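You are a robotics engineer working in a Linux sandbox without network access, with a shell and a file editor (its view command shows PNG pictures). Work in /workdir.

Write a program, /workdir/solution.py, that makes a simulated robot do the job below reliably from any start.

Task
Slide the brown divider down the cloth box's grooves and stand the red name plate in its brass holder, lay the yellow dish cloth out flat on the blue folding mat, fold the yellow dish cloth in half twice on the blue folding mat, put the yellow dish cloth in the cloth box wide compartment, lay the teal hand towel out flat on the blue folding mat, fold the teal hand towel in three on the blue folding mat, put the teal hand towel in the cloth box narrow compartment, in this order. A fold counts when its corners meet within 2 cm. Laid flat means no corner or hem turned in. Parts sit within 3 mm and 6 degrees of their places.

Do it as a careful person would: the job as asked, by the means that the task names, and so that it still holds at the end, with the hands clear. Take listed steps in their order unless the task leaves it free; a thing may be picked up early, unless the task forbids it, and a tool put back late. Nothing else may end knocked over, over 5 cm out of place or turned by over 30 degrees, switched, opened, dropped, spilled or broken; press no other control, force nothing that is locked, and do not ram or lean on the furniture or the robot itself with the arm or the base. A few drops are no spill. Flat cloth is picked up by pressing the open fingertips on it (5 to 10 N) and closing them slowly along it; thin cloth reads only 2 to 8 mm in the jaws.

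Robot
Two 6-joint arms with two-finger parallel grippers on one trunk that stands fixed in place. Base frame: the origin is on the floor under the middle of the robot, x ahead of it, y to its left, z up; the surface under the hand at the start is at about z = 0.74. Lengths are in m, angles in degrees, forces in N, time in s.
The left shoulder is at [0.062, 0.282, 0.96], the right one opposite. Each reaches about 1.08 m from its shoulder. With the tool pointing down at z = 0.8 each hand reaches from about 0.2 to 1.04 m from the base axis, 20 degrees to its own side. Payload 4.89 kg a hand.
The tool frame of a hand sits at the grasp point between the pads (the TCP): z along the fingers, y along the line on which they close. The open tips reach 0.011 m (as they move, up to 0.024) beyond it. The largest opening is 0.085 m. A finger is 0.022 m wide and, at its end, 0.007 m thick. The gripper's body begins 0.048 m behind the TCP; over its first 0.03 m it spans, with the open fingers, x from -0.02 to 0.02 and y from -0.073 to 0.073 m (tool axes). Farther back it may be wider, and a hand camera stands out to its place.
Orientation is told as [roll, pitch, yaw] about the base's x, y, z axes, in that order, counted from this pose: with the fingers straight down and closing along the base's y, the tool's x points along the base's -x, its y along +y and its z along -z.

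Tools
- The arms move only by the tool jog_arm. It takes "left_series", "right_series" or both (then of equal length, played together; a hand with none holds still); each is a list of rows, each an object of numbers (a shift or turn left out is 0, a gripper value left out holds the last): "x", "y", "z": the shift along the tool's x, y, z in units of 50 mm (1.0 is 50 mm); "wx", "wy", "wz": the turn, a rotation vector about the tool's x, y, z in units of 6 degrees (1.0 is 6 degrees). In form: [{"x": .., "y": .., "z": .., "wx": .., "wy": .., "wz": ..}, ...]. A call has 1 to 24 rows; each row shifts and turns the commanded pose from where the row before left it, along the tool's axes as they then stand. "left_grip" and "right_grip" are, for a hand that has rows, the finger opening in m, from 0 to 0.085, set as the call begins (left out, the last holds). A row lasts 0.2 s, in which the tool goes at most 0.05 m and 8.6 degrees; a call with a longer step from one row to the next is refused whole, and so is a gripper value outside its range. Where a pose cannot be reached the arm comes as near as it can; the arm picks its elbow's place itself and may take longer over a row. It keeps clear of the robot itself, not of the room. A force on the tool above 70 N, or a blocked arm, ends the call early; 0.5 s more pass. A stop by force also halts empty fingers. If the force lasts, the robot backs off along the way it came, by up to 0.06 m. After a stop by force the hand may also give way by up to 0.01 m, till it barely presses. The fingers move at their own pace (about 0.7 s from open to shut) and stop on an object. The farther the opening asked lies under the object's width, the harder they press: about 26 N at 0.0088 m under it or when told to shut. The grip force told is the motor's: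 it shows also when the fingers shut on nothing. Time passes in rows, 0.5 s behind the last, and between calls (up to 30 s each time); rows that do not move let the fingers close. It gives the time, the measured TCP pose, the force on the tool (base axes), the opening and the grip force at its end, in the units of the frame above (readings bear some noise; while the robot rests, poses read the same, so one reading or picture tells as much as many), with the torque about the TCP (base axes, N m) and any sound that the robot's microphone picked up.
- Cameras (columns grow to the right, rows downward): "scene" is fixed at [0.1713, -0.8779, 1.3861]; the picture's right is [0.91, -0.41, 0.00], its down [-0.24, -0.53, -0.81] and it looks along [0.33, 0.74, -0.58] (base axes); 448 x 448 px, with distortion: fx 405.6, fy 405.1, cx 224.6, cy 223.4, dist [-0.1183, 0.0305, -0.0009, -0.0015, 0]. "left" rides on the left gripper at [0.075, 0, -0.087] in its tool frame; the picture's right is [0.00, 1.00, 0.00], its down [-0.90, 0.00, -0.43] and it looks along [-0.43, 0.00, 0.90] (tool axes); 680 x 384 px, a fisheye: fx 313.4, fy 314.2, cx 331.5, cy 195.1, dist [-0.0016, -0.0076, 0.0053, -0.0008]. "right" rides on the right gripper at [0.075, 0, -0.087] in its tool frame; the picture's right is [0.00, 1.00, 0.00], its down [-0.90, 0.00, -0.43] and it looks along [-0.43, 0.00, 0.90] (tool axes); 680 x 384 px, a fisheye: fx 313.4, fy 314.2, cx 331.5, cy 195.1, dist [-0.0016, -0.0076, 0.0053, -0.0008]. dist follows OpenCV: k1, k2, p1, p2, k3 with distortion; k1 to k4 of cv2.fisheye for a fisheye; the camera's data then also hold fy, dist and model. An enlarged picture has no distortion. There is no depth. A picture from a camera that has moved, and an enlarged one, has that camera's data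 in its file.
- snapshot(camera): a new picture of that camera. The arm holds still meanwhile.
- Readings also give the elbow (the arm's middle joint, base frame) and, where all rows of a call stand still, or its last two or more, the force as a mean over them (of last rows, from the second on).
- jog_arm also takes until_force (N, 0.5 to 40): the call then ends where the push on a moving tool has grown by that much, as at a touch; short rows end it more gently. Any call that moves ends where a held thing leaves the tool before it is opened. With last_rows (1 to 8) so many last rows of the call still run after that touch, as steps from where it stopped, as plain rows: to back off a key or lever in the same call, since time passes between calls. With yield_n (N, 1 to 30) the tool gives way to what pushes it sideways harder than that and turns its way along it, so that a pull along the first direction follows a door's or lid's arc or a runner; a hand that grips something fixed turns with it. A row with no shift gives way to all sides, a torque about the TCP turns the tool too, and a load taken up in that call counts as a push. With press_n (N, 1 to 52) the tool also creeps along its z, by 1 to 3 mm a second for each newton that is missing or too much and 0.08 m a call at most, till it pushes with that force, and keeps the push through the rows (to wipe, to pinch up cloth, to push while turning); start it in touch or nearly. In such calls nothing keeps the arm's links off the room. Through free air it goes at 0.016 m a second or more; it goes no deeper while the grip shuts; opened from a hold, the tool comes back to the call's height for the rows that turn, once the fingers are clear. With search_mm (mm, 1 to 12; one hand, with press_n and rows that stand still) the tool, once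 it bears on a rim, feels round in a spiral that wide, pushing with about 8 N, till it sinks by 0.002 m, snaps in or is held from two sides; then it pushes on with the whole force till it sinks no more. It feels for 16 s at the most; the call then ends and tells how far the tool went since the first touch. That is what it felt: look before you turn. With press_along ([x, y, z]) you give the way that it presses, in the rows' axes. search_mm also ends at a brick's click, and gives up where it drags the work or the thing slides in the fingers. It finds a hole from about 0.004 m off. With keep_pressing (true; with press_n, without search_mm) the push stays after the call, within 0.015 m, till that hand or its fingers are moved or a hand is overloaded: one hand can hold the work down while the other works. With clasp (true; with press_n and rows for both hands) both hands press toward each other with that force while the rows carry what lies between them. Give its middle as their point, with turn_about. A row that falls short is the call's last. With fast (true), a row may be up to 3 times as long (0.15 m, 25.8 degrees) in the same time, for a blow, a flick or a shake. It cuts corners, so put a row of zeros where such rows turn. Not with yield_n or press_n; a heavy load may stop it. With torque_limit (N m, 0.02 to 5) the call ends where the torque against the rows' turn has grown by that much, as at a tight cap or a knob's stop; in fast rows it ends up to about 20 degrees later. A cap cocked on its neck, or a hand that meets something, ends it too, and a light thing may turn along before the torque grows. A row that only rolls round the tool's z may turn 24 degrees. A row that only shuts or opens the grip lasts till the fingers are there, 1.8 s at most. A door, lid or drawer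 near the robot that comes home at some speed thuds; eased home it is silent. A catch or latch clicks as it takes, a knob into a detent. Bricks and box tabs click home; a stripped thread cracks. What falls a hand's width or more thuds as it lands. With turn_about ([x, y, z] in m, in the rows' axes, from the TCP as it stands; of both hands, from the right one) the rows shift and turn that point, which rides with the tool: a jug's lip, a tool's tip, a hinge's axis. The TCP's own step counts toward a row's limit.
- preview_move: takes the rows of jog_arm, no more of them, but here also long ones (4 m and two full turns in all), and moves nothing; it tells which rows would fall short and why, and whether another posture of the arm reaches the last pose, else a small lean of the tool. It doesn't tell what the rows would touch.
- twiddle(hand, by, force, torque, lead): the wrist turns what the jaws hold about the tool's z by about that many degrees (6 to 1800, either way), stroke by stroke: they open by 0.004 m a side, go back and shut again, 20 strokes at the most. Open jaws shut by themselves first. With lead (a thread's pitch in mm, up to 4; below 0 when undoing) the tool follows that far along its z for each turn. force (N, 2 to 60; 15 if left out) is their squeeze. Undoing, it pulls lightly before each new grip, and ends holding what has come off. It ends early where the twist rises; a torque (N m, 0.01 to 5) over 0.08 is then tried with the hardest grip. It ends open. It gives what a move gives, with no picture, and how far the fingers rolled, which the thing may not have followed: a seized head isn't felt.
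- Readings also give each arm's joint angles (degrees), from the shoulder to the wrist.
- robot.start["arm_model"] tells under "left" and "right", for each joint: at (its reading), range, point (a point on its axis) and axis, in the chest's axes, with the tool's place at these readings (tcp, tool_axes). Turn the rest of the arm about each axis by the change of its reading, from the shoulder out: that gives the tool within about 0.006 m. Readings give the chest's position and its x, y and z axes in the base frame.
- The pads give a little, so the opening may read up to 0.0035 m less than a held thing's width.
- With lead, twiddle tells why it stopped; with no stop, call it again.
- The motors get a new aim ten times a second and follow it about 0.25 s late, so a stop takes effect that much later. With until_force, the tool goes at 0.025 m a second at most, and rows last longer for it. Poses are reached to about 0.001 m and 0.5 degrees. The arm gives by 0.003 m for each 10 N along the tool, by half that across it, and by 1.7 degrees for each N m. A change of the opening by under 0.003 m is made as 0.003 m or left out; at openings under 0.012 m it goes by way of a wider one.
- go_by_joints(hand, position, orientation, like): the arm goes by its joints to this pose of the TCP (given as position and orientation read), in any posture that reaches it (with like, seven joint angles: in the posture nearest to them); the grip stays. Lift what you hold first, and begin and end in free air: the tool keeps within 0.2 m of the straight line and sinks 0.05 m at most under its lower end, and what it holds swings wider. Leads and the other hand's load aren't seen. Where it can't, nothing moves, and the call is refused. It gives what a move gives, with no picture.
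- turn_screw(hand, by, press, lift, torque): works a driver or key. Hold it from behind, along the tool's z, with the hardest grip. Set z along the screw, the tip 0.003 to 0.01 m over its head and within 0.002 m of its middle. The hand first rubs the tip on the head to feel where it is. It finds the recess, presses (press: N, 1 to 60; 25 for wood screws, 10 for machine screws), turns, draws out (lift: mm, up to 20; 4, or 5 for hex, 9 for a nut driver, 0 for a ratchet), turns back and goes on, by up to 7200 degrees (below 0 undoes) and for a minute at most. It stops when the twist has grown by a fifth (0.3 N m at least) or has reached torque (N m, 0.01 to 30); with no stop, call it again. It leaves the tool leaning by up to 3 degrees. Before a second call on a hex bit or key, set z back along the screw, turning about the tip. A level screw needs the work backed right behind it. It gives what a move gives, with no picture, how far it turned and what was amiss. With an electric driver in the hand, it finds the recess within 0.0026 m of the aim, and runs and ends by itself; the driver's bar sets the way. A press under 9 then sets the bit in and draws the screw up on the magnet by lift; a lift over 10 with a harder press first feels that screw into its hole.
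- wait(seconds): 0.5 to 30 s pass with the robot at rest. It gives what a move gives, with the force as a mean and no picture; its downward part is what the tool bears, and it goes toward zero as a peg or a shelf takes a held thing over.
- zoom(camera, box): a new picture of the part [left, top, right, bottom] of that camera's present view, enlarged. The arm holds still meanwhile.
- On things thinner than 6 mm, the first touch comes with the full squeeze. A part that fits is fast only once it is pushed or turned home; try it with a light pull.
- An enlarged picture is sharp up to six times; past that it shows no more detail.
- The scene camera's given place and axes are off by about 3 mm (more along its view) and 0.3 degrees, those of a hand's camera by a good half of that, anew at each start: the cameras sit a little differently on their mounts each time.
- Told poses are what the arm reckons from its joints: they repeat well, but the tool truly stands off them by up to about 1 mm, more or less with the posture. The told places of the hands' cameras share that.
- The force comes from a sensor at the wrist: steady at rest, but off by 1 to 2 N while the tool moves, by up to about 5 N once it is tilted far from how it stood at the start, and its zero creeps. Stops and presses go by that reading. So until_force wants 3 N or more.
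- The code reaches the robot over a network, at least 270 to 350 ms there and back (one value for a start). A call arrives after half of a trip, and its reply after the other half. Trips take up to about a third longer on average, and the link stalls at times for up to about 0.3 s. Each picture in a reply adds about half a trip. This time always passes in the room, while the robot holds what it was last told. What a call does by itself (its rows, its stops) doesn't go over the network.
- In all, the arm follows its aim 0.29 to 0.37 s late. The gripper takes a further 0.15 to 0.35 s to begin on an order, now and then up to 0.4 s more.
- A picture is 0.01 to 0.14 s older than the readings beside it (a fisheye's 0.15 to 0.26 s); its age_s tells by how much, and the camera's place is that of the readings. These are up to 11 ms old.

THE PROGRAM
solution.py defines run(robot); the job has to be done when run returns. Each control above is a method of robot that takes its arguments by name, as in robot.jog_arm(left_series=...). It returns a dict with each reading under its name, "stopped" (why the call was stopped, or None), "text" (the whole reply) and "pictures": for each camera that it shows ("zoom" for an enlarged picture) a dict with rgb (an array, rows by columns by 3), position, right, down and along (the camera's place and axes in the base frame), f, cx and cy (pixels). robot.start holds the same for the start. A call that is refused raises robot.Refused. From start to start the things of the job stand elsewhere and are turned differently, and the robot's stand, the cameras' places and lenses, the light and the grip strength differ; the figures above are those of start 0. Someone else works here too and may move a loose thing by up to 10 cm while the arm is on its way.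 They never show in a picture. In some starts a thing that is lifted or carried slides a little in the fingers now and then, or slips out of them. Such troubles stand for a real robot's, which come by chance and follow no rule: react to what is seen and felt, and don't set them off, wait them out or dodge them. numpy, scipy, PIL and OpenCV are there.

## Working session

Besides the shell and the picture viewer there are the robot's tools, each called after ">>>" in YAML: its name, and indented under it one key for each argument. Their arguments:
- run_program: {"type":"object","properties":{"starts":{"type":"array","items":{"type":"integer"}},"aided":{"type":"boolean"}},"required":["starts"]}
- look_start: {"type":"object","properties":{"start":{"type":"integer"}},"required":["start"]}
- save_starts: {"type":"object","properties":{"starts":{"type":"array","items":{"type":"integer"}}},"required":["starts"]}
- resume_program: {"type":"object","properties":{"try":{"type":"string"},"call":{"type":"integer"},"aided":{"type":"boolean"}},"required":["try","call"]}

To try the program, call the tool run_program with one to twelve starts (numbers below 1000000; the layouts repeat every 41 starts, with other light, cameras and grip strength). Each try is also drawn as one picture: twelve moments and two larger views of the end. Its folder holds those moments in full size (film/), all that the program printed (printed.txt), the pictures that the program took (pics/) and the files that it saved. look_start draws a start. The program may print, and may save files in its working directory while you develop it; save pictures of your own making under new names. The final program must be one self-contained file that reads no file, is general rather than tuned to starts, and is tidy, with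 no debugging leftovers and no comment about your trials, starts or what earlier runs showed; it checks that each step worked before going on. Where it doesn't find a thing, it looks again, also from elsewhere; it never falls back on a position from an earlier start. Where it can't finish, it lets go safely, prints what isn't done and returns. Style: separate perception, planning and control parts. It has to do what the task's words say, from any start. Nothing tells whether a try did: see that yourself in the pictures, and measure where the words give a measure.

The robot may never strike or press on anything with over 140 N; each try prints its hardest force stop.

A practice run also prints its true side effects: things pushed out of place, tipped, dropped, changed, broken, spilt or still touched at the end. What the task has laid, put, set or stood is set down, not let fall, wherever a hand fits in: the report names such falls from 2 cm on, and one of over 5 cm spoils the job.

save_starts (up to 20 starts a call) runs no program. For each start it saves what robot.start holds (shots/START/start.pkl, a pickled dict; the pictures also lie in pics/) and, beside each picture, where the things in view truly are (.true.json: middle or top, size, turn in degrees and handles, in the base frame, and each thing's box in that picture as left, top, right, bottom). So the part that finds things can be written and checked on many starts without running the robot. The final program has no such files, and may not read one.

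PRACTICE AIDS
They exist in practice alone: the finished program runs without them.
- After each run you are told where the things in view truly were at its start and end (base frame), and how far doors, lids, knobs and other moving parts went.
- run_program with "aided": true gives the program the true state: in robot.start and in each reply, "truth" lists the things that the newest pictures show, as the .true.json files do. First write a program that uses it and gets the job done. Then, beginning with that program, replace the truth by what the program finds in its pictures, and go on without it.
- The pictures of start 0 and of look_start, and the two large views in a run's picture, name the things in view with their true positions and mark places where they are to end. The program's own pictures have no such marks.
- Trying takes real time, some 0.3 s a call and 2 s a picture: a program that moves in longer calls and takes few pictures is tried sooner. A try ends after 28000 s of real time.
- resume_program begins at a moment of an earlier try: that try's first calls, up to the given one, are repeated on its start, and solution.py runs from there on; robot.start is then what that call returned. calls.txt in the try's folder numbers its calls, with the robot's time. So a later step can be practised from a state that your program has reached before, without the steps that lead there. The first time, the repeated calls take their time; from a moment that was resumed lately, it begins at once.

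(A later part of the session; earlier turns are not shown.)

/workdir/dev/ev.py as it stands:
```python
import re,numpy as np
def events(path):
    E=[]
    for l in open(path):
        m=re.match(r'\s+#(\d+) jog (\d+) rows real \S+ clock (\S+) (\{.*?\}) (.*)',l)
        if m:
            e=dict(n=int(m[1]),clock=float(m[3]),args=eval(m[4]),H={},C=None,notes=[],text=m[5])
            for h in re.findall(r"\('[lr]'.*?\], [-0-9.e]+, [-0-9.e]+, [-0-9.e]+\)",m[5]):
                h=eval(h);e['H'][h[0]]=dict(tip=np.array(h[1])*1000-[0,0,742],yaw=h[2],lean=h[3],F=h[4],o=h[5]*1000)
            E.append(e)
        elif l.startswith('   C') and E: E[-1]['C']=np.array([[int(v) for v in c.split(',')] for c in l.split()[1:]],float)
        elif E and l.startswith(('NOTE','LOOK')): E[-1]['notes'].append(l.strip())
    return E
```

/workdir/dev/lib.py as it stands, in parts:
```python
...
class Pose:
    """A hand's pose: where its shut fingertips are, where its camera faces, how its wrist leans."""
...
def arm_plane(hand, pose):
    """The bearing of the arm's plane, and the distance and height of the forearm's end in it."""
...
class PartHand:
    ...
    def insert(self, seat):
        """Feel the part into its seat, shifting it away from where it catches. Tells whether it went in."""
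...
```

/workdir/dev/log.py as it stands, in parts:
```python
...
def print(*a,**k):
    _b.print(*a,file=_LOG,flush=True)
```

View /tmp/m.png

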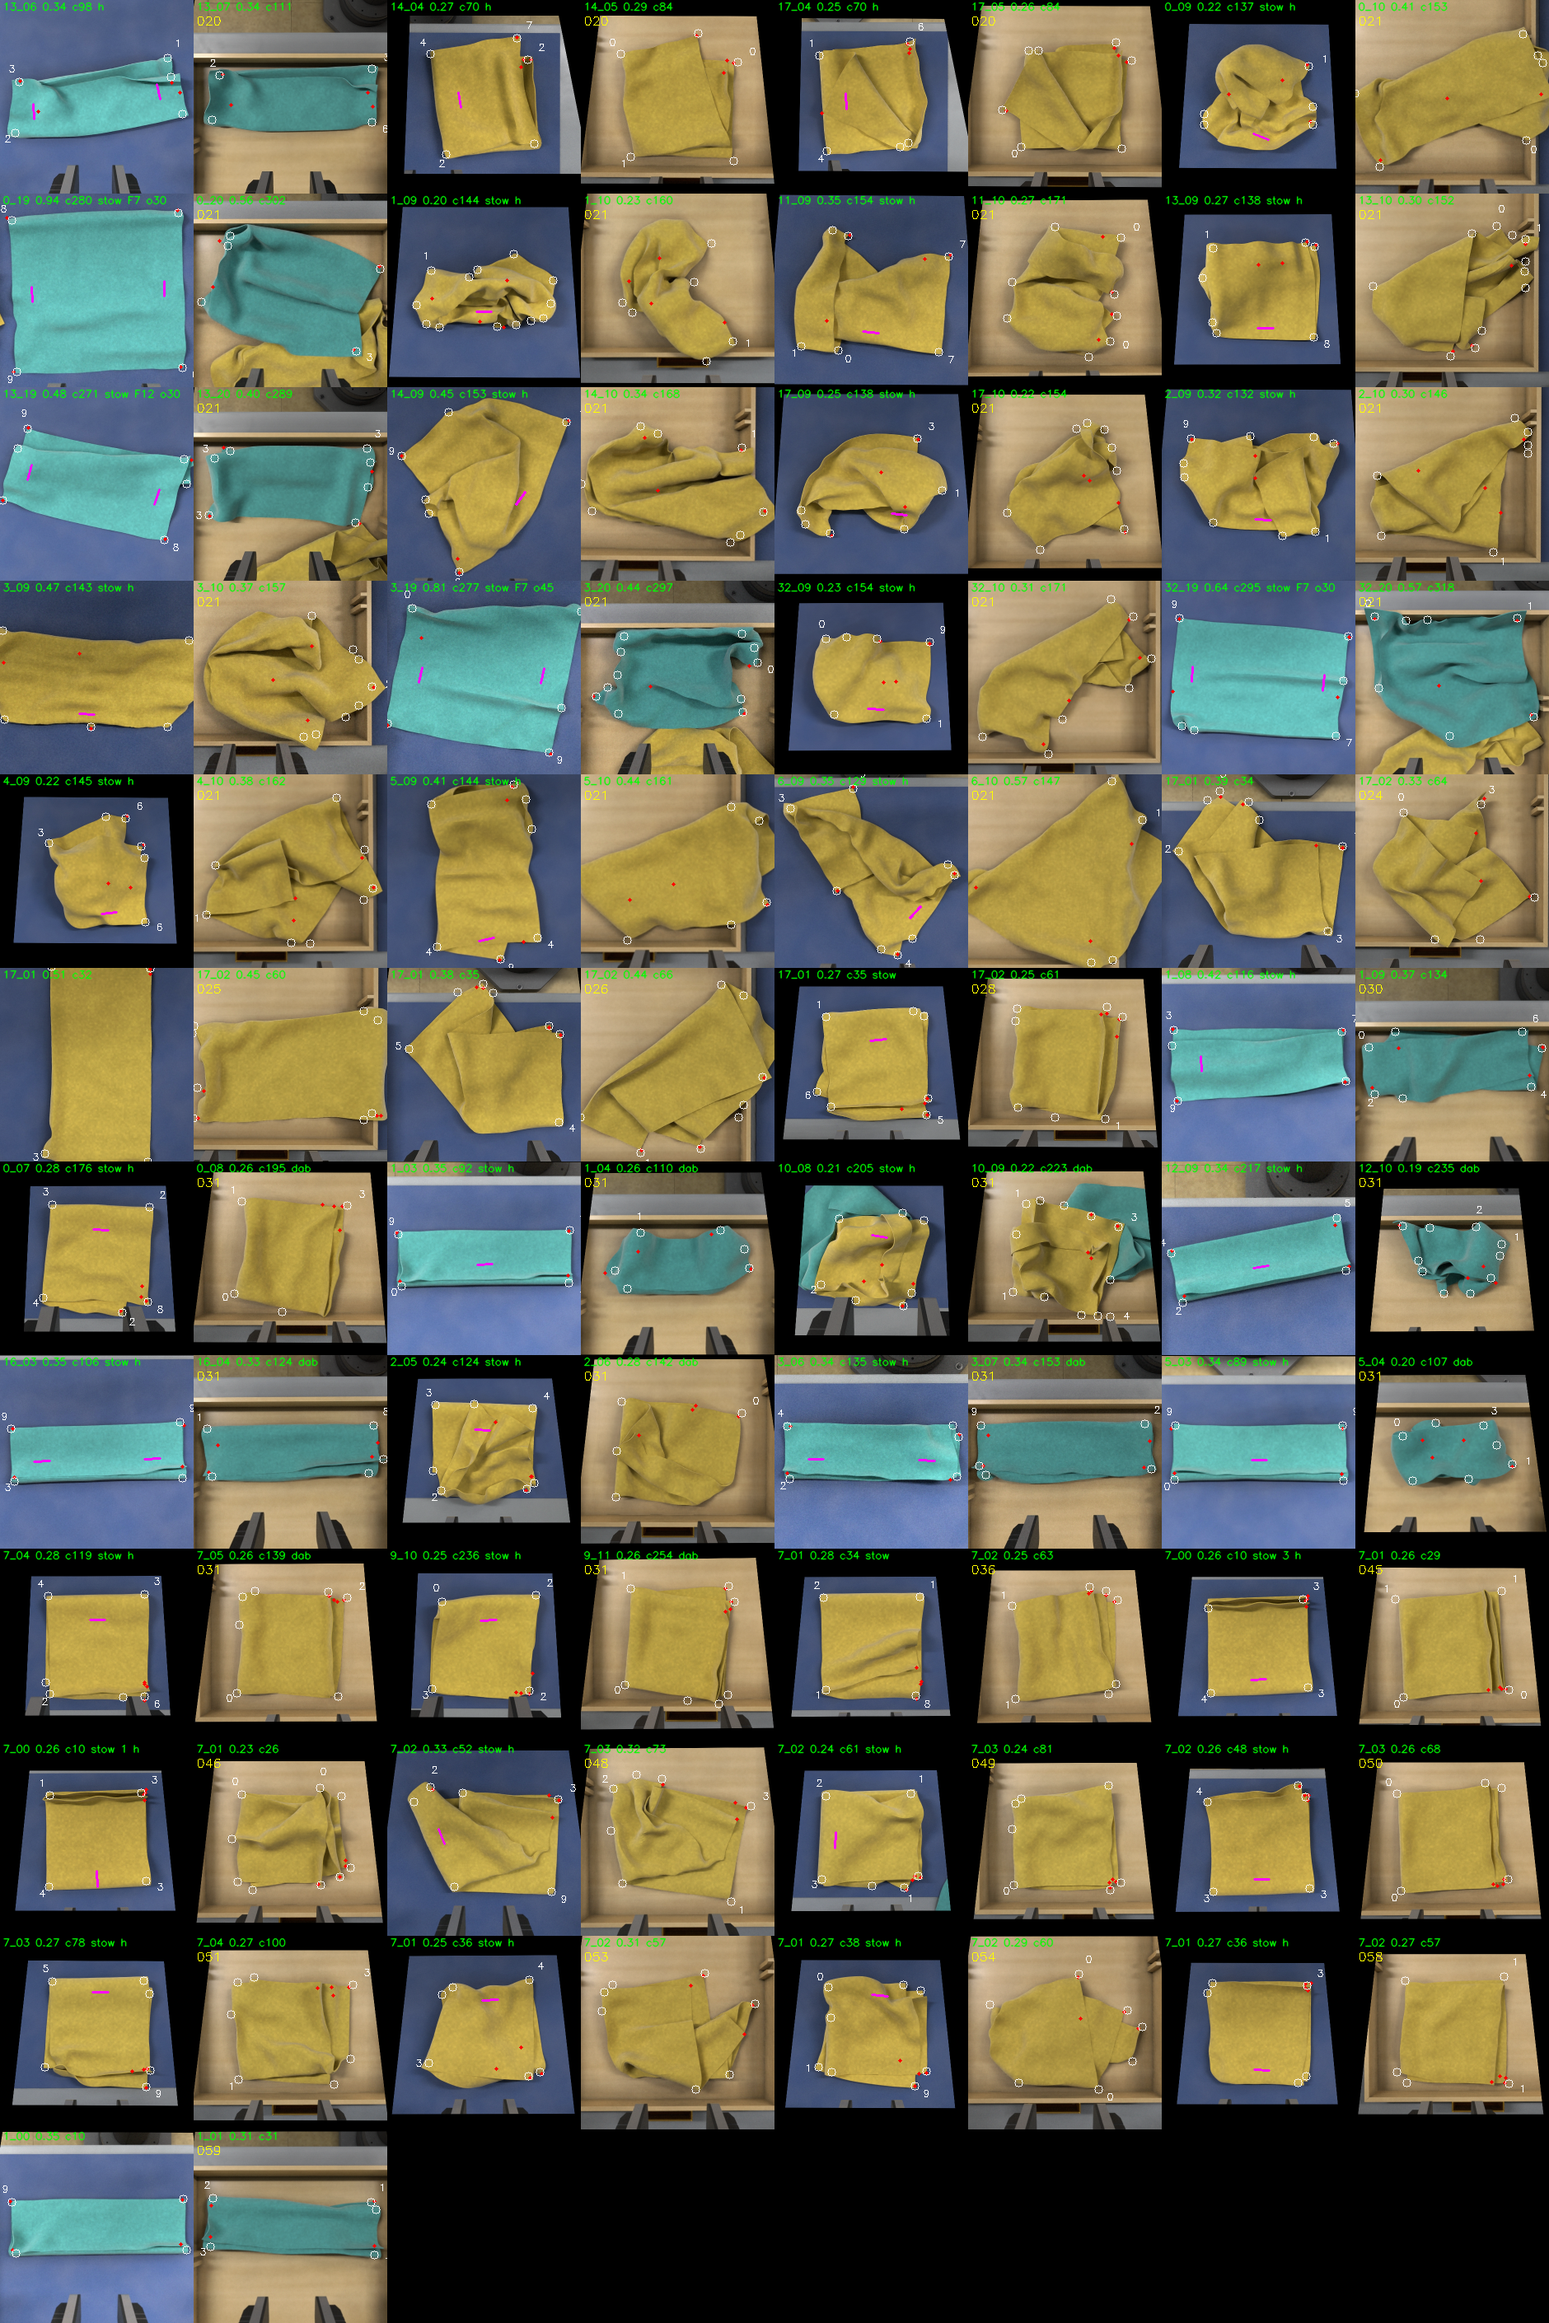

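```bash
cd /workdir && cp -r src dev/src_v5 && python3 - <<'P'
import sys,glob;sys.path.insert(0,'dev')
from lib import *
from ev import events
R=[]
for d in glob.glob('runs/06[38]_start*')+glob.glob('runs/03[345]_start*'):
    try: E=events(d+'/log.txt')
    except Exception as e: continue
    for e in E:
        for h,v in e['H'].items():
            hand='left' if h=='l' else 'right'
            p=Pose((v['tip']+[0,0,742])/1000,v['yaw'],np.array(v['lean']))
            a,end=arm_plane(hand,p)
            R.append((np.linalg.norm(end),end.round(3).tolist(),round(a),h,d,e['n'],(hand+' hand out') in e['text'],v['tip'].round().tolist(),v['lean']))
R.sort()
seen=set()
for r in R[:400]:
    if (r[4],r[6]) in seen: continue
    seen.add((r[4],r[6]));print(r)
print([r for r in R if r[6] and 'start1' not in r[4]][:10])
P
for d in runs/031_start{1,3,5,16}; do echo $d; grep LOOK $d/log.txt | head -8 | cut -c1-230; done
```

```text
(np.float64(0.15327193804000022), [0.153, -0.012], 5, 'r', 'runs/068_start1', 162, True, [404.0, -246.0, 9.0], [-24.9, -6.0])
(np.float64(0.15337350283438708), [0.153, -0.013], 5, 'r', 'runs/068_start1', 42, False, [404.0, -246.0, 8.0], [-24.9, -6.0])
(np.float64(0.15403719354879306), [0.154, 0.0], 18, 'r', 'runs/068_start7', 88, True, [368.0, -223.0, 18.0], [-25.0, -0.4])
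(np.float64(0.15473663354214795), [0.13, 0.084], -20, 'r', 'runs/063_start6', 342, True, [323.0, -378.0, 37.0], [-0.8, -0.1])
(np.float64(0.16781944011359087), [0.168, -0.009], 17, 'r', 'runs/068_start7', 87, False, [384.0, -222.0, 9.0], [-25.0, -0.4])
(np.float64(0.21059476768505925), [0.21, 0.014], 8, 'r', 'runs/068_start22', 266, False, [407.0, -158.0, 20.0], [-13.7, -21.0])
(np.float64(0.22567918658597447), [0.225, 0.019], 20, 'l', 'runs/063_start21', 113, False, [477.0, 363.0, 4.0], [-15.3, 10.1])
(np.float64(0.22628026580065735), [0.169, 0.15], 15, 'l', 'runs/063_start23', 222, False, [512.0, 358.0, 248.0], [-44.7, -0.1])
(np.float64(0.22655081196383262), [0.226, 0.005], 23, 'r', 'runs/068_start4', 225, False, [414.0, -178.0, 20.0], [-24.7, -0.0])
(np.float64(0.22940622710608502), [0.224, 0.051], -6, 'l', 'runs/063_start6', 158, False, [369.0, 259.0, 3.0], [-0.1, 0.1])
(np.float64(0.2346497194433957), [0.229, 0.051], 9, 'r', 'runs/063_start11', 537, False, [366.0, -243.0, 3.0], [-0.0, -0.2])
(np.float64(0.25719318256411605), [0.257, 0.005], 25, 'r', 'runs/068_start21', 143, False, [435.0, -157.0, 21.0], [-25.3, 0.3])
(np.float64(0.25742300468606194), [0.257, 0.018], 5, 'r', 'runs/063_start22', 316, False, [406.0, -126.0, 13.0], [-0.6, -30.3])
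(np.float64(0.25791673725480374), [0.254, 0.045], 10, 'r', 'runs/068_start11', 141, False, [392.0, -232.0, -1.0], [-1.3, 0.0])
(np.float64(0.2589474024416458), [0.259, 0.003], 2, 'r', 'runs/068_start17', 71, False, [514.0, -277.0, 21.0], [-24.5, -0.3])
(np.float64(0.2660102065981914), [0.266, 0.002], 15, 'r', 'runs/068_start18', 315, False, [486.0, -204.0, 21.0], [-25.3, -0.3])
(np.float64(0.26609284349242307), [0.266, 0.006], -39, 'l', 'runs/068_start0', 149, False, [373.0, 75.0, 22.0], [-24.8, 5.0])
(np.float64(0.2682356654459076), [0.268, -0.002], 7, 'r', 'runs/068_start2', 186, False, [514.0, -224.0, 20.0], [-25.2, -5.9])
(np.float64(0.2970856571284612), [0.295, 0.031], 22, 'r', 'runs/063_start4', 488, False, [444.0, -153.0, 16.0], [-14.7, -0.6])
(np.float64(0.30030269278069815), [0.296, 0.051], -12, 'l', 'runs/063_start14', 301, False, [420.0, 214.0, 3.0], [0.2, -0.1])
[(np.float64(0.15403719354879306), [0.154, 0.0], 18, 'r', 'runs/068_start7', 88, True, [368.0, -223.0, 18.0], [-25.0, -0.4]), (np.float64(0.15415292033183528), [0.154, 0.011], 18, 'r', 'runs/068_start7', 89, True, [367.0, -222.0, 28.0], [-25.0, -0.4]), (np.float64(0.15473663354214795), [0.13, 0.084], -20, 'r', 'runs/063_start6', 342, True, [323.0, -378.0, 37.0], [-0.8, -0.1]), (np.float64(0.15544081850421212), [0.13, 0.086], -21, 'r', 'runs/063_start6', 341, True, [325.0, -378.0, 39.0], [-1.1, -0.7]), (np.float64(0.15616645244536095), [0.13, 0.086], -20, 'r', 'runs/063_start6', 340, True, [324.0, -379.0, 39.0], [-0.8, -0.1]), (np.float64(0.8177179735015749), [0.815, 0.063], -39, 'l', 'runs/063_start21', 217, True, [686.0, -122.0, 16.0], [-0.2, -29.5]), (np.float64(0.8177307086863063), [0.813, 0.083], 13, 'r', 'runs/068_start5', 123, True, [802.0, -97.0, 18.0], [24.8, 0.4]), (np.float64(0.8177432285594944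), [0.794, 0.194], 12, 'r', 'runs/034_start26', 226, True, [884.0, -64.0, 146.0], [5.2, -9.5]), (np.float64(0.8177433480959495), [0.816, 0.046], -33, 'l', 'runs/063_start20', 228, True, [781.0, -62.0, 8.0], [-4.8, -26.8]), (np.float64(0.818009381535767), [0.815, 0.073], -15, 'l', 'runs/068_start2', 43, True, [817.0, 15.0, 15.0], [19.3, 9.3])]
runs/031_start1
LOOK 0 t call 36 area 0.345 len [166. 252.  90. 344.] cd [ 31.   2.  39. 125.] sd [ 21.  16. 116.  90.] ([[0.721, 0.269, 0.759], [0.763, 0.196, 0.741], [0.786, 0.088, 0.741], [0.601, 0.127, 0.742]], 0.38, 0.786)
LOOK 1 t call 58 area 0.848 len [214. 249. 236. 209.] cd [ 3. 10.  4.  1.] sd [1. 7. 0. 6.] ([[0.622, -0.009, 0.743], [0.627, -0.257, 0.743], [0.384, -0.234, 0.755], [0.404, -0.035, 0.743]], 0.86, 0.764)
LOOK 2 t call 79 area 0.999 len [243. 246. 246. 246.] cd [1. 3. 5. 0.] sd [4. 2. 0. 1.] ([[0.399, -0.028, 0.751], [0.402, -0.274, 0.754], [0.642, -0.276, 0.746], [0.638, -0.03, 0.756]], 1.0, 0.756)
LOOK 3 t call 92 area 0.325 len [ 81. 242.  78. 251.] cd [ 4. -0.  1.  2.] sd [1. 1. 1. 1.] ([[0.413, -0.029, 0.743], [0.415, -0.278, 0.743], [0.485, -0.274, 0.761], [0.477, -0.031, 0.764]], 0.35, 0.764)
LOOK 4 t call 110 area 0.219 len [ 80. 152.  85. 205.] cd [28.  2. 15. 18.] sd [22.  8. 11. 11.] ([[0.392, -0.431, 0.749], [0.418, -0.537, 0.747], [0.449, -0.585, 0.75], [0.442, -0.374, 0.749]], 0.26, 0.786)
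LOOK 5 t call 121 area 0.230 len [106. 221.  71. 153.] cd [ 5. 48. 12. 10.] sd [37. 33.  7.  3.] ([[0.397, -0.426, 0.747], [0.417, -0.535, 0.747], [0.455, -0.585, 0.747], [0.439, -0.373, 0.754]], 0.27, 0.787)
runs/031_start3
LOOK 0 t call 36 area 0.328 len [179. 131. 191. 260.] cd [108.   2.   1.  11.] sd [90.  8.  8. 84.] ([[0.855, 0.257, 0.754], [0.864, 0.179, 0.741], [0.845, 0.062, 0.747], [0.692, 0.166, 0.741]], 0.36, 0.783)
LOOK 1 t call 58 area 0.695 len [189. 198. 241. 199.] cd [ 9.  5.  1. 11.] sd [3. 1. 8. 4.] ([[0.726, -0.032, 0.743], [0.709, -0.199, 0.743], [0.493, -0.234, 0.749], [0.492, -0.052, 0.769]], 0.73, 0.785)
LOOK 2 t call 80 area 0.997 len [242. 245. 247. 247.] cd [4. 4. 3. 3.] sd [8. 2. 1. 1.] ([[0.737, -0.035, 0.75], [0.494, -0.071, 0.743], [0.528, -0.31, 0.743], [0.767, -0.271, 0.747]], 1.0, 0.757)
LOOK 3 t call 90 area 1.004 len [242. 248. 248. 247.] cd [4. 3. 5. 3.] sd [1. 4. 1. 1.] ([[0.757, -0.053, 0.75], [0.516, -0.09, 0.743], [0.552, -0.331, 0.741], [0.791, -0.294, 0.744]], 1.0, 0.754)
LOOK 4 t call 112 area 1.002 len [245. 244. 246. 248.] cd [8. 0. 5. 4.] sd [1. 2. 1. 6.] ([[0.494, -0.023, 0.743], [0.731, -0.029, 0.758], [0.736, -0.269, 0.753], [0.5, -0.266, 0.763]], 0.99, 0.763)
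LOOK 5 t call 122 area 0.999 len [244. 245. 246. 247.] cd [4. 2. 4. 4.] sd [0. 2. 1. 3.] ([[0.494, -0.023, 0.743], [0.73, -0.03, 0.758], [0.736, -0.269, 0.753], [0.497, -0.267, 0.759]], 0.99, 0.759)
LOOK 6 t call 135 area 0.320 len [ 78. 244.  78. 249.] cd [2. 4. 5. 7.] sd [2. 1. 2. 1.] ([[0.518, -0.019, 0.743], [0.584, -0.031, 0.769], [0.574, -0.268, 0.764], [0.506, -0.263, 0.747]], 0.34, 0.769)
LOOK 7 t call 153 area 0.313 len [ 89. 240.  72. 243.] cd [ 5. 11.  5.  1.] sd [ 4. 11.  1.  2.] ([[0.523, -0.362, 0.747], [0.561, -0.37, 0.775], [0.558, -0.603, 0.777], [0.514, -0.595, 0.747]], 0.34, 0.777)
runs/031_start5
LOOK 0 t call 36 area 0.376 len [153. 190.  76. 202.] cd [29. 14. -1. 17.] sd [17. 14.  9. 14.] ([[0.843, 0.42, 0.762], [0.876, 0.336, 0.741], [0.869, 0.218, 0.743], [0.71, 0.331, 0.742]], 0.4, 0.783)
LOOK 1 t call 55 area 0.371 len [142. 269.  48. 220.] cd [ 6. 12.  9. -2.] sd [5. 6. 4. 3.] ([[0.672, -0.113, 0.743], [0.604, -0.087, 0.745], [0.636, 0.122, 0.75], [0.596, -0.118, 0.743]], 0.4, 0.782)
LOOK 2 t call 76 area 1.000 len [246. 245. 245. 245.] cd [2. 1. 4. 1.] sd [1. 3. 0. 1.] ([[0.541, -0.123, 0.743], [0.54, 0.122, 0.744], [0.783, 0.123, 0.753], [0.784, -0.117, 0.754]], 0.99, 0.755)
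LOOK 3 t call 89 area 0.326 len [ 78. 246.  80. 246.] cd [1. 0. 2. 2.] sd [1. 1. 1. 1.] ([[0.558, -0.124, 0.743], [0.558, 0.124, 0.743], [0.624, 0.122, 0.759], [0.622, -0.119, 0.764]], 0.34, 0.764)
LOOK 4 t call 107 area 0.163 len [ 75. 155.  74. 120.] cd [11. 11.  7. -1.] sd [6. 6. 2. 8.] ([[0.565, -0.361, 0.747], [0.565, -0.301, 0.747], [0.603, -0.231, 0.751], [0.59, -0.347, 0.751]], 0.2, 0.792)
LOOK 5 t call 117 area 0.171 len [ 81. 152.  74. 124.] cd [12.  6.  6. -1.] sd [5. 2. 3. 9.] ([[0.564, -0.362, 0.747], [0.565, -0.301, 0.747], [0.603, -0.231, 0.751], [0.59, -0.347, 0.75]], 0.2, 0.791)
runs/031_start16
LOOK 0 t call 36 area 0.518 len [295.   4. 221. 249.] cd [51.  1. -2. 14.] sd [22.  1.  2. 36.] ([[0.802, 0.373, 0.741], [0.844, 0.238, 0.741], [0.794, 0.113, 0.741], [0.612, 0.24, 0.741]], 0.54, 0.781)
LOOK 1 t call 59 area 0.907 len [237. 239. 243. 224.] cd [18.  2.  5.  3.] sd [8. 3. 2. 9.] ([[0.449, 0.076, 0.743], [0.482, -0.151, 0.743], [0.694, -0.166, 0.744], [0.689, 0.068, 0.756]], 0.91, 0.764)
LOOK 2 t call 93 area 0.995 len [244. 247. 246. 244.] cd [ 4.  3.  6. -0.] sd [2. 4. 1. 2.] ([[0.475, 0.099, 0.743], [0.481, -0.147, 0.743], [0.724, -0.141, 0.744], [0.714, 0.103, 0.756]], 0.99, 0.756)
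LOOK 3 t call 106 area 0.327 len [ 79. 242.  80. 250.] cd [ 3.  1. -0.  3.] sd [1. 1. 2. 1.] ([[0.493, 0.1, 0.743], [0.498, -0.147, 0.743], [0.568, -0.145, 0.761], [0.552, 0.098, 0.763]], 0.35, 0.763)
LOOK 4 t call 124 area 0.290 len [ 80. 234.  66. 248.] cd [5. 6. 5. 3.] sd [2. 4. 5. 1.] ([[0.481, -0.258, 0.752], [0.484, -0.489, 0.747], [0.524, -0.502, 0.764], [0.501, -0.266, 0.788]], 0.33, 0.788)
LOOK 5 t call 136 area 0.301 len [ 77. 236.  73. 253.] cd [ 6.  4. -3.  6.] sd [2. 3. 4. 3.] ([[0.48, -0.257, 0.748], [0.483, -0.488, 0.747], [0.523, -0.502, 0.765], [0.514, -0.269, 0.776]], 0.34, 0.776)
```

```bash
cd /workdir && wc -l src/*.py && cat src/00_head.py src/16_cloth.py
```

```text
   190 src/00_head.py
   134 src/10_camera.py
    57 src/11_edges.py
    53 src/12_mat.py
   183 src/13_parts.py
   228 src/16_cloth.py
   222 src/20_plan_arm.py
   116 src/22_plan_parts.py
   271 src/26_plan_cloth.py
   139 src/30_control.py
    78 src/31_part_hands.py
   124 src/32_cloth_hands.py
    90 src/40_bench.py
    88 src/41_job_parts.py
   182 src/42_job_cloth.py
    25 src/50_run.py
  2180 total
"""Fit the cloth box with its divider and name plate, then flatten, fold and stow two cloths.

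Parts: geometry, perception (pictures -> things), planning (things -> poses),
control (poses -> robot calls) and the job, which looks, acts and checks.
Lengths are in metres, angles in degrees, all in the base frame.
"""
from dataclasses import dataclass, field, replace
from itertools import combinations, product, takewhile

import cv2
import numpy as np
from scipy import ndimage
from scipy.optimize import least_squares, minimize
from scipy.spatial.transform import Rotation

HANDS = ("left", "right")
SIDE = {"left": 1.0, "right": -1.0}
OTHER = {"left": "right", "right": "left"}

TABLE_Z = 0.740
MAT_Z = TABLE_Z + 0.002
BOX_FLOOR_Z = TABLE_Z + 0.006
TIP_REACH = 0.024                     # shut fingertips beyond the TCP
FINGER_HALF_WIDTH = 0.011
FINGERTIP = 0.007                     # thickness of a finger's end
WIDE_OPEN = 0.085
CAMERA_MOUNT = np.array([0.075, 0.0, -0.087])
CAMERA_TILT = 25.5
CAMERA_CLEAR_ROWS = 232               # picture rows that the fingers never cover


class StepFailed(Exception):
    """A step of the job could not be finished."""


# =============================================================================
# Geometry
# =============================================================================

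TOOL_DOWN = np.diag([-1.0, 1.0, -1.0])


def unit(v):
    v = np.asarray(v, float)
    return v / max(np.linalg.norm(v), 1e-9)


def distance(a, b):
    return float(np.linalg.norm(np.subtract(a, b)))


def direction(degrees):
    return np.array([np.cos(np.radians(degrees)), np.sin(np.radians(degrees))])


def bearing(v):
    return float(np.degrees(np.arctan2(v[1], v[0])))


def left_of(v):
    return np.array([-v[1], v[0]])


def turned(v, degrees):
    return np.linalg.norm(v) * direction(bearing(v) + degrees)


def wrap(angle, around=0.0, period=360.0):
    return (angle - around + period / 2) % period + around - period / 2


def at_height(xy, z):
    xy = np.asarray(xy, float)[..., :2]
    return np.concatenate([xy, np.full(xy.shape[:-1] + (1,), z)], axis=-1)


def ramp(value, zero, one):
    """0 at `zero`, 1 at `one`, linear in between."""
    return float(np.clip((value - zero) / (one - zero), 0.0, 1.0))


def crossing(first, second):
    """Where two lines, each a point and a direction, meet."""
    normals = np.array([left_of(first[1]), left_of(second[1])])
    return np.linalg.lstsq(normals, [normals[0] @ first[0], normals[1] @ second[0]], rcond=None)[0]


def outside(outline, points):
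    """How far each point lies outside an outline (negative: inside)."""
    return np.array([-cv2.pointPolygonTest(np.float32(outline), tuple(map(float, point)), True) for point in points])


def rotation(vector):
    return cv2.Rodrigues(np.radians(np.asarray(vector, float)))[0]


def leaning(lean):
    """The rotation that tips the vertical toward the level vector `lean` (degrees)."""
    return rotation([-lean[1], lean[0], 0.0])


@dataclass
class Pose:
    """A hand's pose: where its shut fingertips are, where its camera faces, how its wrist leans."""
    tip: np.ndarray
    yaw: float
    lean: np.ndarray = field(default_factory=lambda: np.zeros(2))
    opening: float = 0.0

    @classmethod
    def from_tool(cls, tcp, axes):
        up = -axes[:, 2]
        lean = unit(up[:2]) * np.degrees(np.arccos(np.clip(up[2], -1, 1)))
        upright = leaning(lean).T @ axes @ TOOL_DOWN
        return cls(tcp + TIP_REACH * axes[:, 2], bearing(upright[:, 0]), lean)

    @property
    def axes(self):
        return leaning(self.lean) @ rotation([0.0, 0.0, self.yaw]) @ TOOL_DOWN

    @property
    def tcp(self):
        return self.tip - TIP_REACH * self.axes[:, 2]

    def shifted(self, xy=(0.0, 0.0), z=0.0):
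        return replace(self, tip=self.tip + [xy[0], xy[1], z])

    def at(self, z):
        return replace(self, tip=at_height(self.tip, z))

    def toward(self, other, share):
        return Pose(self.tip + share * (other.tip - self.tip),
                    self.yaw + share * (other.yaw - self.yaw),
                    self.lean + share * (other.lean - self.lean), other.opening)


@dataclass
class Rect:
    """A level rectangle; size[0] runs along `yaw`."""
    centre: np.ndarray
    size: np.ndarray
    yaw: float

    @classmethod
    def around(cls, points):
        """The smallest rectangle round the points, its first axis nearest to the base's x."""
        centre, size, angle = cv2.minAreaRect(np.float32(points))
        yaw = wrap(angle, period=90.0)
        swapped = round((angle - yaw) / 90.0) % 2
        return cls(np.array(centre), np.array(size[::-1] if swapped else size), yaw)

    @property
    def axes(self):
        return np.array([direction(self.yaw), direction(self.yaw + 90.0)])

    def world(self, local):
        return self.centre + np.asarray(local, float) @ self.axes

    def local(self, world):
        return (np.asarray(world, float)[..., :2] - self.centre) @ self.axes.T

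    def corners(self, margin=0.0):
        """Counter-clockwise, from the near right one."""
        return self.world(np.array([[-1, -1], [1, -1], [1, 1], [-1, 1]]) * (self.size / 2 + margin))

    def overhang(self, points):
        """How far each point lies outside (negative: inside)."""
        return np.max(np.abs(self.local(points)) - self.size / 2, axis=-1)


@dataclass
class Frame:
    """Where a rigid thing is: its middle, and its axes as columns."""
    centre: np.ndarray
    axes: np.ndarray

    def world(self, local):
        return self.centre + np.asarray(local, float) @ self.axes.T

    def local(self, world):
        return (np.asarray(world, float) - self.centre) @ self.axes

    def moved(self, shift=(0.0, 0.0, 0.0), turn=(0.0, 0.0, 0.0)):
        """Shifted along its own axes and turned about them."""
        return Frame(self.world(shift), self.axes @ rotation(turn))

    def raised(self, z):
        return Frame(self.centre + [0.0, 0.0, z], self.axes)



# =============================================================================
# Perception: cloth
# =============================================================================

@dataclass(frozen=True)
class Cloth:
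    name: str
    side: float
    sure_colour: object
    edge_colour: object
    colour_on_wood: object


DISH_CLOTH = Cloth("yellow dish cloth", 0.284, is_yellow, is_yellowish, is_deep_yellow)
HAND_TOWEL = Cloth("teal hand towel", 0.245, is_teal, is_tealish, is_tealish)


def cloth_mask(cloth, raster, image, box):
    """Where the cloth is in a top view; or None."""
    colours = chroma(image)
    possible = cloth.colour_on_wood(*colours) | (box.overhang(raster.xy) > 0.02)
    sure = cv2.morphologyEx(np.uint8(possible & cloth.sure_colour(*colours)), cv2.MORPH_CLOSE, raster.disc(0.003))
    core = raster.blob(sure, 0.008, 0.002)
    if core is None:
        return None
    near = cv2.dilate(np.uint8(core), raster.disc(0.014)) > 0
    return raster.blob(core | (near & possible & cloth.edge_colour(*colours)), 0.0015, 0.002)


def weave(image, mask):
    """The cloth's fine pattern at even contrast, zero off the cloth."""
    inside = np.float32(cv2.erode(np.uint8(mask), np.ones((5, 5), np.uint8)))

    def smooth(values, sigma):
        return cv2.GaussianBlur(values * inside, (0, 0), sigma) / (cv2.GaussianBlur(inside, (0, 0), sigma) + 1e-4)

    shade = np.log(image.sum(axis=2) + 10.0)
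    detail = smooth(shade, 0.9) - smooth(shade, 3.0)
    return inside * detail / np.sqrt(smooth(detail ** 2, 3.0) + 1e-7)


def height_map(raster, pictures, images, masks, z):
    """The cloth's height over the plane z at each cell of the first view, by a plane sweep."""
    weaves = [weave(image, mask) for image, mask in zip(images, masks)]
    heights = np.arange(-0.006, 0.062, 0.001)
    eye = pictures[0].position
    agreement = []
    for height in heights:
        total, squares = weaves[0].copy(), weaves[0] ** 2
        for picture, pattern in zip(pictures[1:], weaves[1:]):
            other = picture.position
            shrink, grow = 1 - height / (eye[2] - z), 1 / (1 - height / (other[2] - z))
            corner = other[:2] + (eye[:2] + (raster.origin - eye[:2]) * shrink - other[:2]) * grow
            row, column = (corner - raster.origin) / raster.step
            warp = np.array([[shrink * grow, 0, column], [0, shrink * grow, row]])
            moved = cv2.warpAffine(pattern, warp, raster.shape[::-1], flags=cv2.INTER_CUBIC | cv2.WARP_INVERSE_MAP)
            total += moved
            squares += moved ** 2
        agreement.append(cv2.GaussianBlur(total ** 2 - squares, (0, 0), 0.003 / raster.step))
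    best = cv2.medianBlur(np.uint8(np.argmax(agreement, axis=0)), 7)
    return np.where(masks[0], heights[best], 0.0)


@dataclass
class Vertex:
    """A point where the cloth's outline turns outward."""
    index: int                # along the outline
    point: np.ndarray
    legs: tuple               # the outline's directions from it, ahead and back
    angle: float
    blunt: float              # how far the tip is rounded off
    height: float             # of the cloth just behind it

    @property
    def inward(self):
        return unit(self.legs[0] + self.legs[1])

    @property
    def cornerness(self):
        """How much this looks like one of the cloth's own corners, lying free."""
        square = ramp(abs(self.angle - 90.0), 22.0, 8.0) * ramp(self.blunt, 0.004, 0.002)
        return square * (0.35 + 0.65 * ramp(self.height, 0.016, 0.007))


class ClothShape:
    """A cloth as it lies: outline, heights and the vertices of the outline."""

    def __init__(self, raster, mask, heights, eye, z):
        self.raster, self.mask, self.heights, self.z = raster, mask, heights, z
        self.seen = raster.outline(mask)
        ahead = np.roll(self.seen, -4, axis=0) - np.roll(self.seen, 4, axis=0)
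        self.inward = left_of(ahead.T).T / np.linalg.norm(ahead, axis=1, keepdims=True).clip(1e-9)
        rim = raster.read(heights, self.seen + 0.005 * self.inward)
        self.rim = ndimage.median_filter(rim, 11, mode="wrap")
        parallax = 1 - ndimage.gaussian_filter1d(self.rim.clip(0), 4, mode="wrap") / (eye[2] - z)
        self.outline = eye[:2] + (self.seen - eye[:2]) * parallax[:, None]
        self.area = cv2.contourArea(np.float32(self.outline))
        self.centre = raster.xy[mask].mean(axis=0)
        self.bounds, self.sheet = Rect.around(self.outline), Sheet(self.outline)
        self.turn = self._turning(10)
        peaks = (self.turn == ndimage.maximum_filter1d(self.turn, 25, mode="wrap")) & (self.turn > 28.0)
        self.vertices = [self._vertex(index) for index in np.flatnonzero(peaks)]

    def _turning(self, span):
        """Degrees by which the outline turns at each point, outward vertices positive."""
        before = self.seen - np.roll(self.seen, span, axis=0)
        after = np.roll(self.seen, -span, axis=0) - self.seen
        return np.degrees(np.arctan2(np.sum(left_of(before.T).T * after, axis=1), np.sum(before * after, axis=1)))

    def _vertex(self, index):
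        legs = []
        for way in (1, -1):
            points = self.seen.take(index + way * np.arange(4, 24), axis=0, mode="wrap")
            legs.append((points.mean(axis=0), unit(points[10:].mean(axis=0) - points[:10].mean(axis=0))))
        (_, ahead), (_, back) = legs
        apex = crossing(*legs)
        behind = self.mask & (np.linalg.norm(self.raster.xy - self.seen[index], axis=-1) < 0.03)
        return Vertex(index, self.outline[index], (ahead, back), abs(wrap(bearing(back) - bearing(ahead))),
                      float(np.linalg.norm(self.seen - apex, axis=1).min()),
                      float(np.percentile(self.heights[behind], 70)))

    def height_near(self, xy):
        return float(np.percentile(self.raster.read(self.heights, xy + 0.008 * direction(np.arange(0.0, 360.0, 30.0)).T), 75))

    def edge_end(self, vertex, way):
        """Steps from a vertex to where the outline next kinks, in or out."""
        turn = self.turn.take(vertex.index + way * np.arange(len(self.seen) // 2), mode="wrap")
        kinks = np.flatnonzero((turn[15:] > 28.0) | (turn[15:] < -22.0)) + 15
        if not len(kinks):
            return len(turn)
        return int(kinks[0] + np.argmax(np.sign(turn[kinks[0]]) * turn[kinks[0]:kinks[0] + 14]))


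class Sheet:
    """The four straight sides that best fit an outline. Side k runs from corner k to corner k + 1."""

    def __init__(self, outline):
        self.outline = outline
        bounds = Rect.around(outline)
        self.corners = bounds.corners()
        for _ in range(2):
            lines = [self._line(side, 0.4 * bounds.size.min()) for side in range(4)]
            self.corners = np.array([crossing(lines[k - 1], lines[k]) for k in range(4)])
        self.centre = self.corners.mean(axis=0)
        self.lengths = np.linalg.norm(np.roll(self.corners, -1, axis=0) - self.corners, axis=1)

    def ends(self, side):
        return self.corners[side % 4], self.corners[(side + 1) % 4]

    def inward(self, side):
        start, end = self.ends(side)
        return left_of(unit(end - start))

    def depth(self, side):
        """How far it is from a side to the opposite one."""
        return (self.lengths[side % 4 - 1] + self.lengths[(side + 1) % 4]) / 2

    def side_facing(self, way):
        return min(range(4), key=lambda side: self.inward(side) @ way)

    def edge(self, side, offset=0.0):
        """Where the outline runs at a side, that far along from the side's middle."""
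        middle, inward = np.mean(self.ends(side), axis=0), self.inward(side)
        aside = np.abs((self.outline - middle) @ left_of(inward) + offset)
        beside = self.outline[aside < aside.min() + 0.006]
        return middle - offset * left_of(inward) + np.min((beside - middle) @ inward) * inward

    def _line(self, side, band):
        start, end = self.ends(side)
        share = (self.outline - start) @ (end - start) / max(distance(start, end) ** 2, 1e-9)
        points = self.outline[(np.abs(share - 0.5) < 0.42) & ((self.outline - start) @ self.inward(side) < band)]
        if len(points) < 5:
            return start, end - start
        line = cv2.fitLine(np.float32(1000 * points), cv2.DIST_HUBER, 0, 0.01, 0.001).ravel()
        return line[2:] / 1000.0, line[:2]

    def full_square(self, side):
        """The corners of the square of that size which holds the outline and runs along most of it."""
        def misfit(square):
            outside = square.overhang(self.outline[::4])
            return np.mean(np.log1p((outside / 0.0015) ** 2) + outside.clip(0) / 0.001)

        squares = [Rect(self.corners[k] + side / 2 * np.sign((self.centre - self.corners[k]) @ axes.T) @ axes,
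                        np.array([side, side]), bearing(axes[0]))
                   for k in range(4) for axes in (np.array([self.inward(j), left_of(self.inward(j))]) for j in (k - 1, k))]
        best = min(squares, key=misfit)
        x, y, yaw = minimize(lambda p: misfit(Rect(best.centre + p[:2] / 200, best.size, best.yaw + p[2])), np.zeros(3),
                             method="Powell").x
        return Rect(best.centre + np.array([x, y]) / 200, best.size, best.yaw + yaw).corners()

    @property
    def corner_dents(self):
        return outside(self.outline, self.corners)

    @property
    def side_dents(self):
        return np.array([outside(self.outline, np.linspace(*self.ends(side), 31)[3:-3]).max() for side in range(4)])


def fold_misfit(cloth, shape, parts):
    """How far the outline is from that of the cloth folded into so many parts along and across."""
    sheet = shape.sheet
    long = int(np.argmax([sheet.depth(1), sheet.depth(0)]))
    wanted = np.roll(np.tile(cloth.side / np.array(parts), 2), long)
    return max(np.abs(sheet.lengths - wanted).max(), sheet.side_dents.max())


def measure_cloth(cloth, pictures, region, z, box):
    """The ClothShape in a region seen from several places; or None if the views do not agree on it."""
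    coarse = Raster(region, 0.002)
    found = cloth_mask(cloth, coarse, coarse.view(pictures[0], z), box)
    if found is None:
        return None
    raster = Raster(coarse.xy[found], 0.0007, margin=0.025)
    images = [raster.view(picture, z) for picture in pictures]
    masks = [cloth_mask(cloth, raster, image, box) for image in images]
    if any(mask is None or np.mean(mask[masks[0]]) < 0.8 for mask in masks):
        return None
    return ClothShape(raster, masks[0], height_map(raster, pictures, images, masks, z), pictures[0].position, z)


def spot_cloth(cloth, picture, mat, box):
    """The rough outline of a cloth anywhere on the table; or None."""
    raster = Raster(table_top(mat).corners(0.01), 0.002)
    mask = cloth_mask(cloth, raster, raster.view(picture, MAT_Z + 0.005), box)
    return None if mask is None else raster.outline(mask, 0.005)
```

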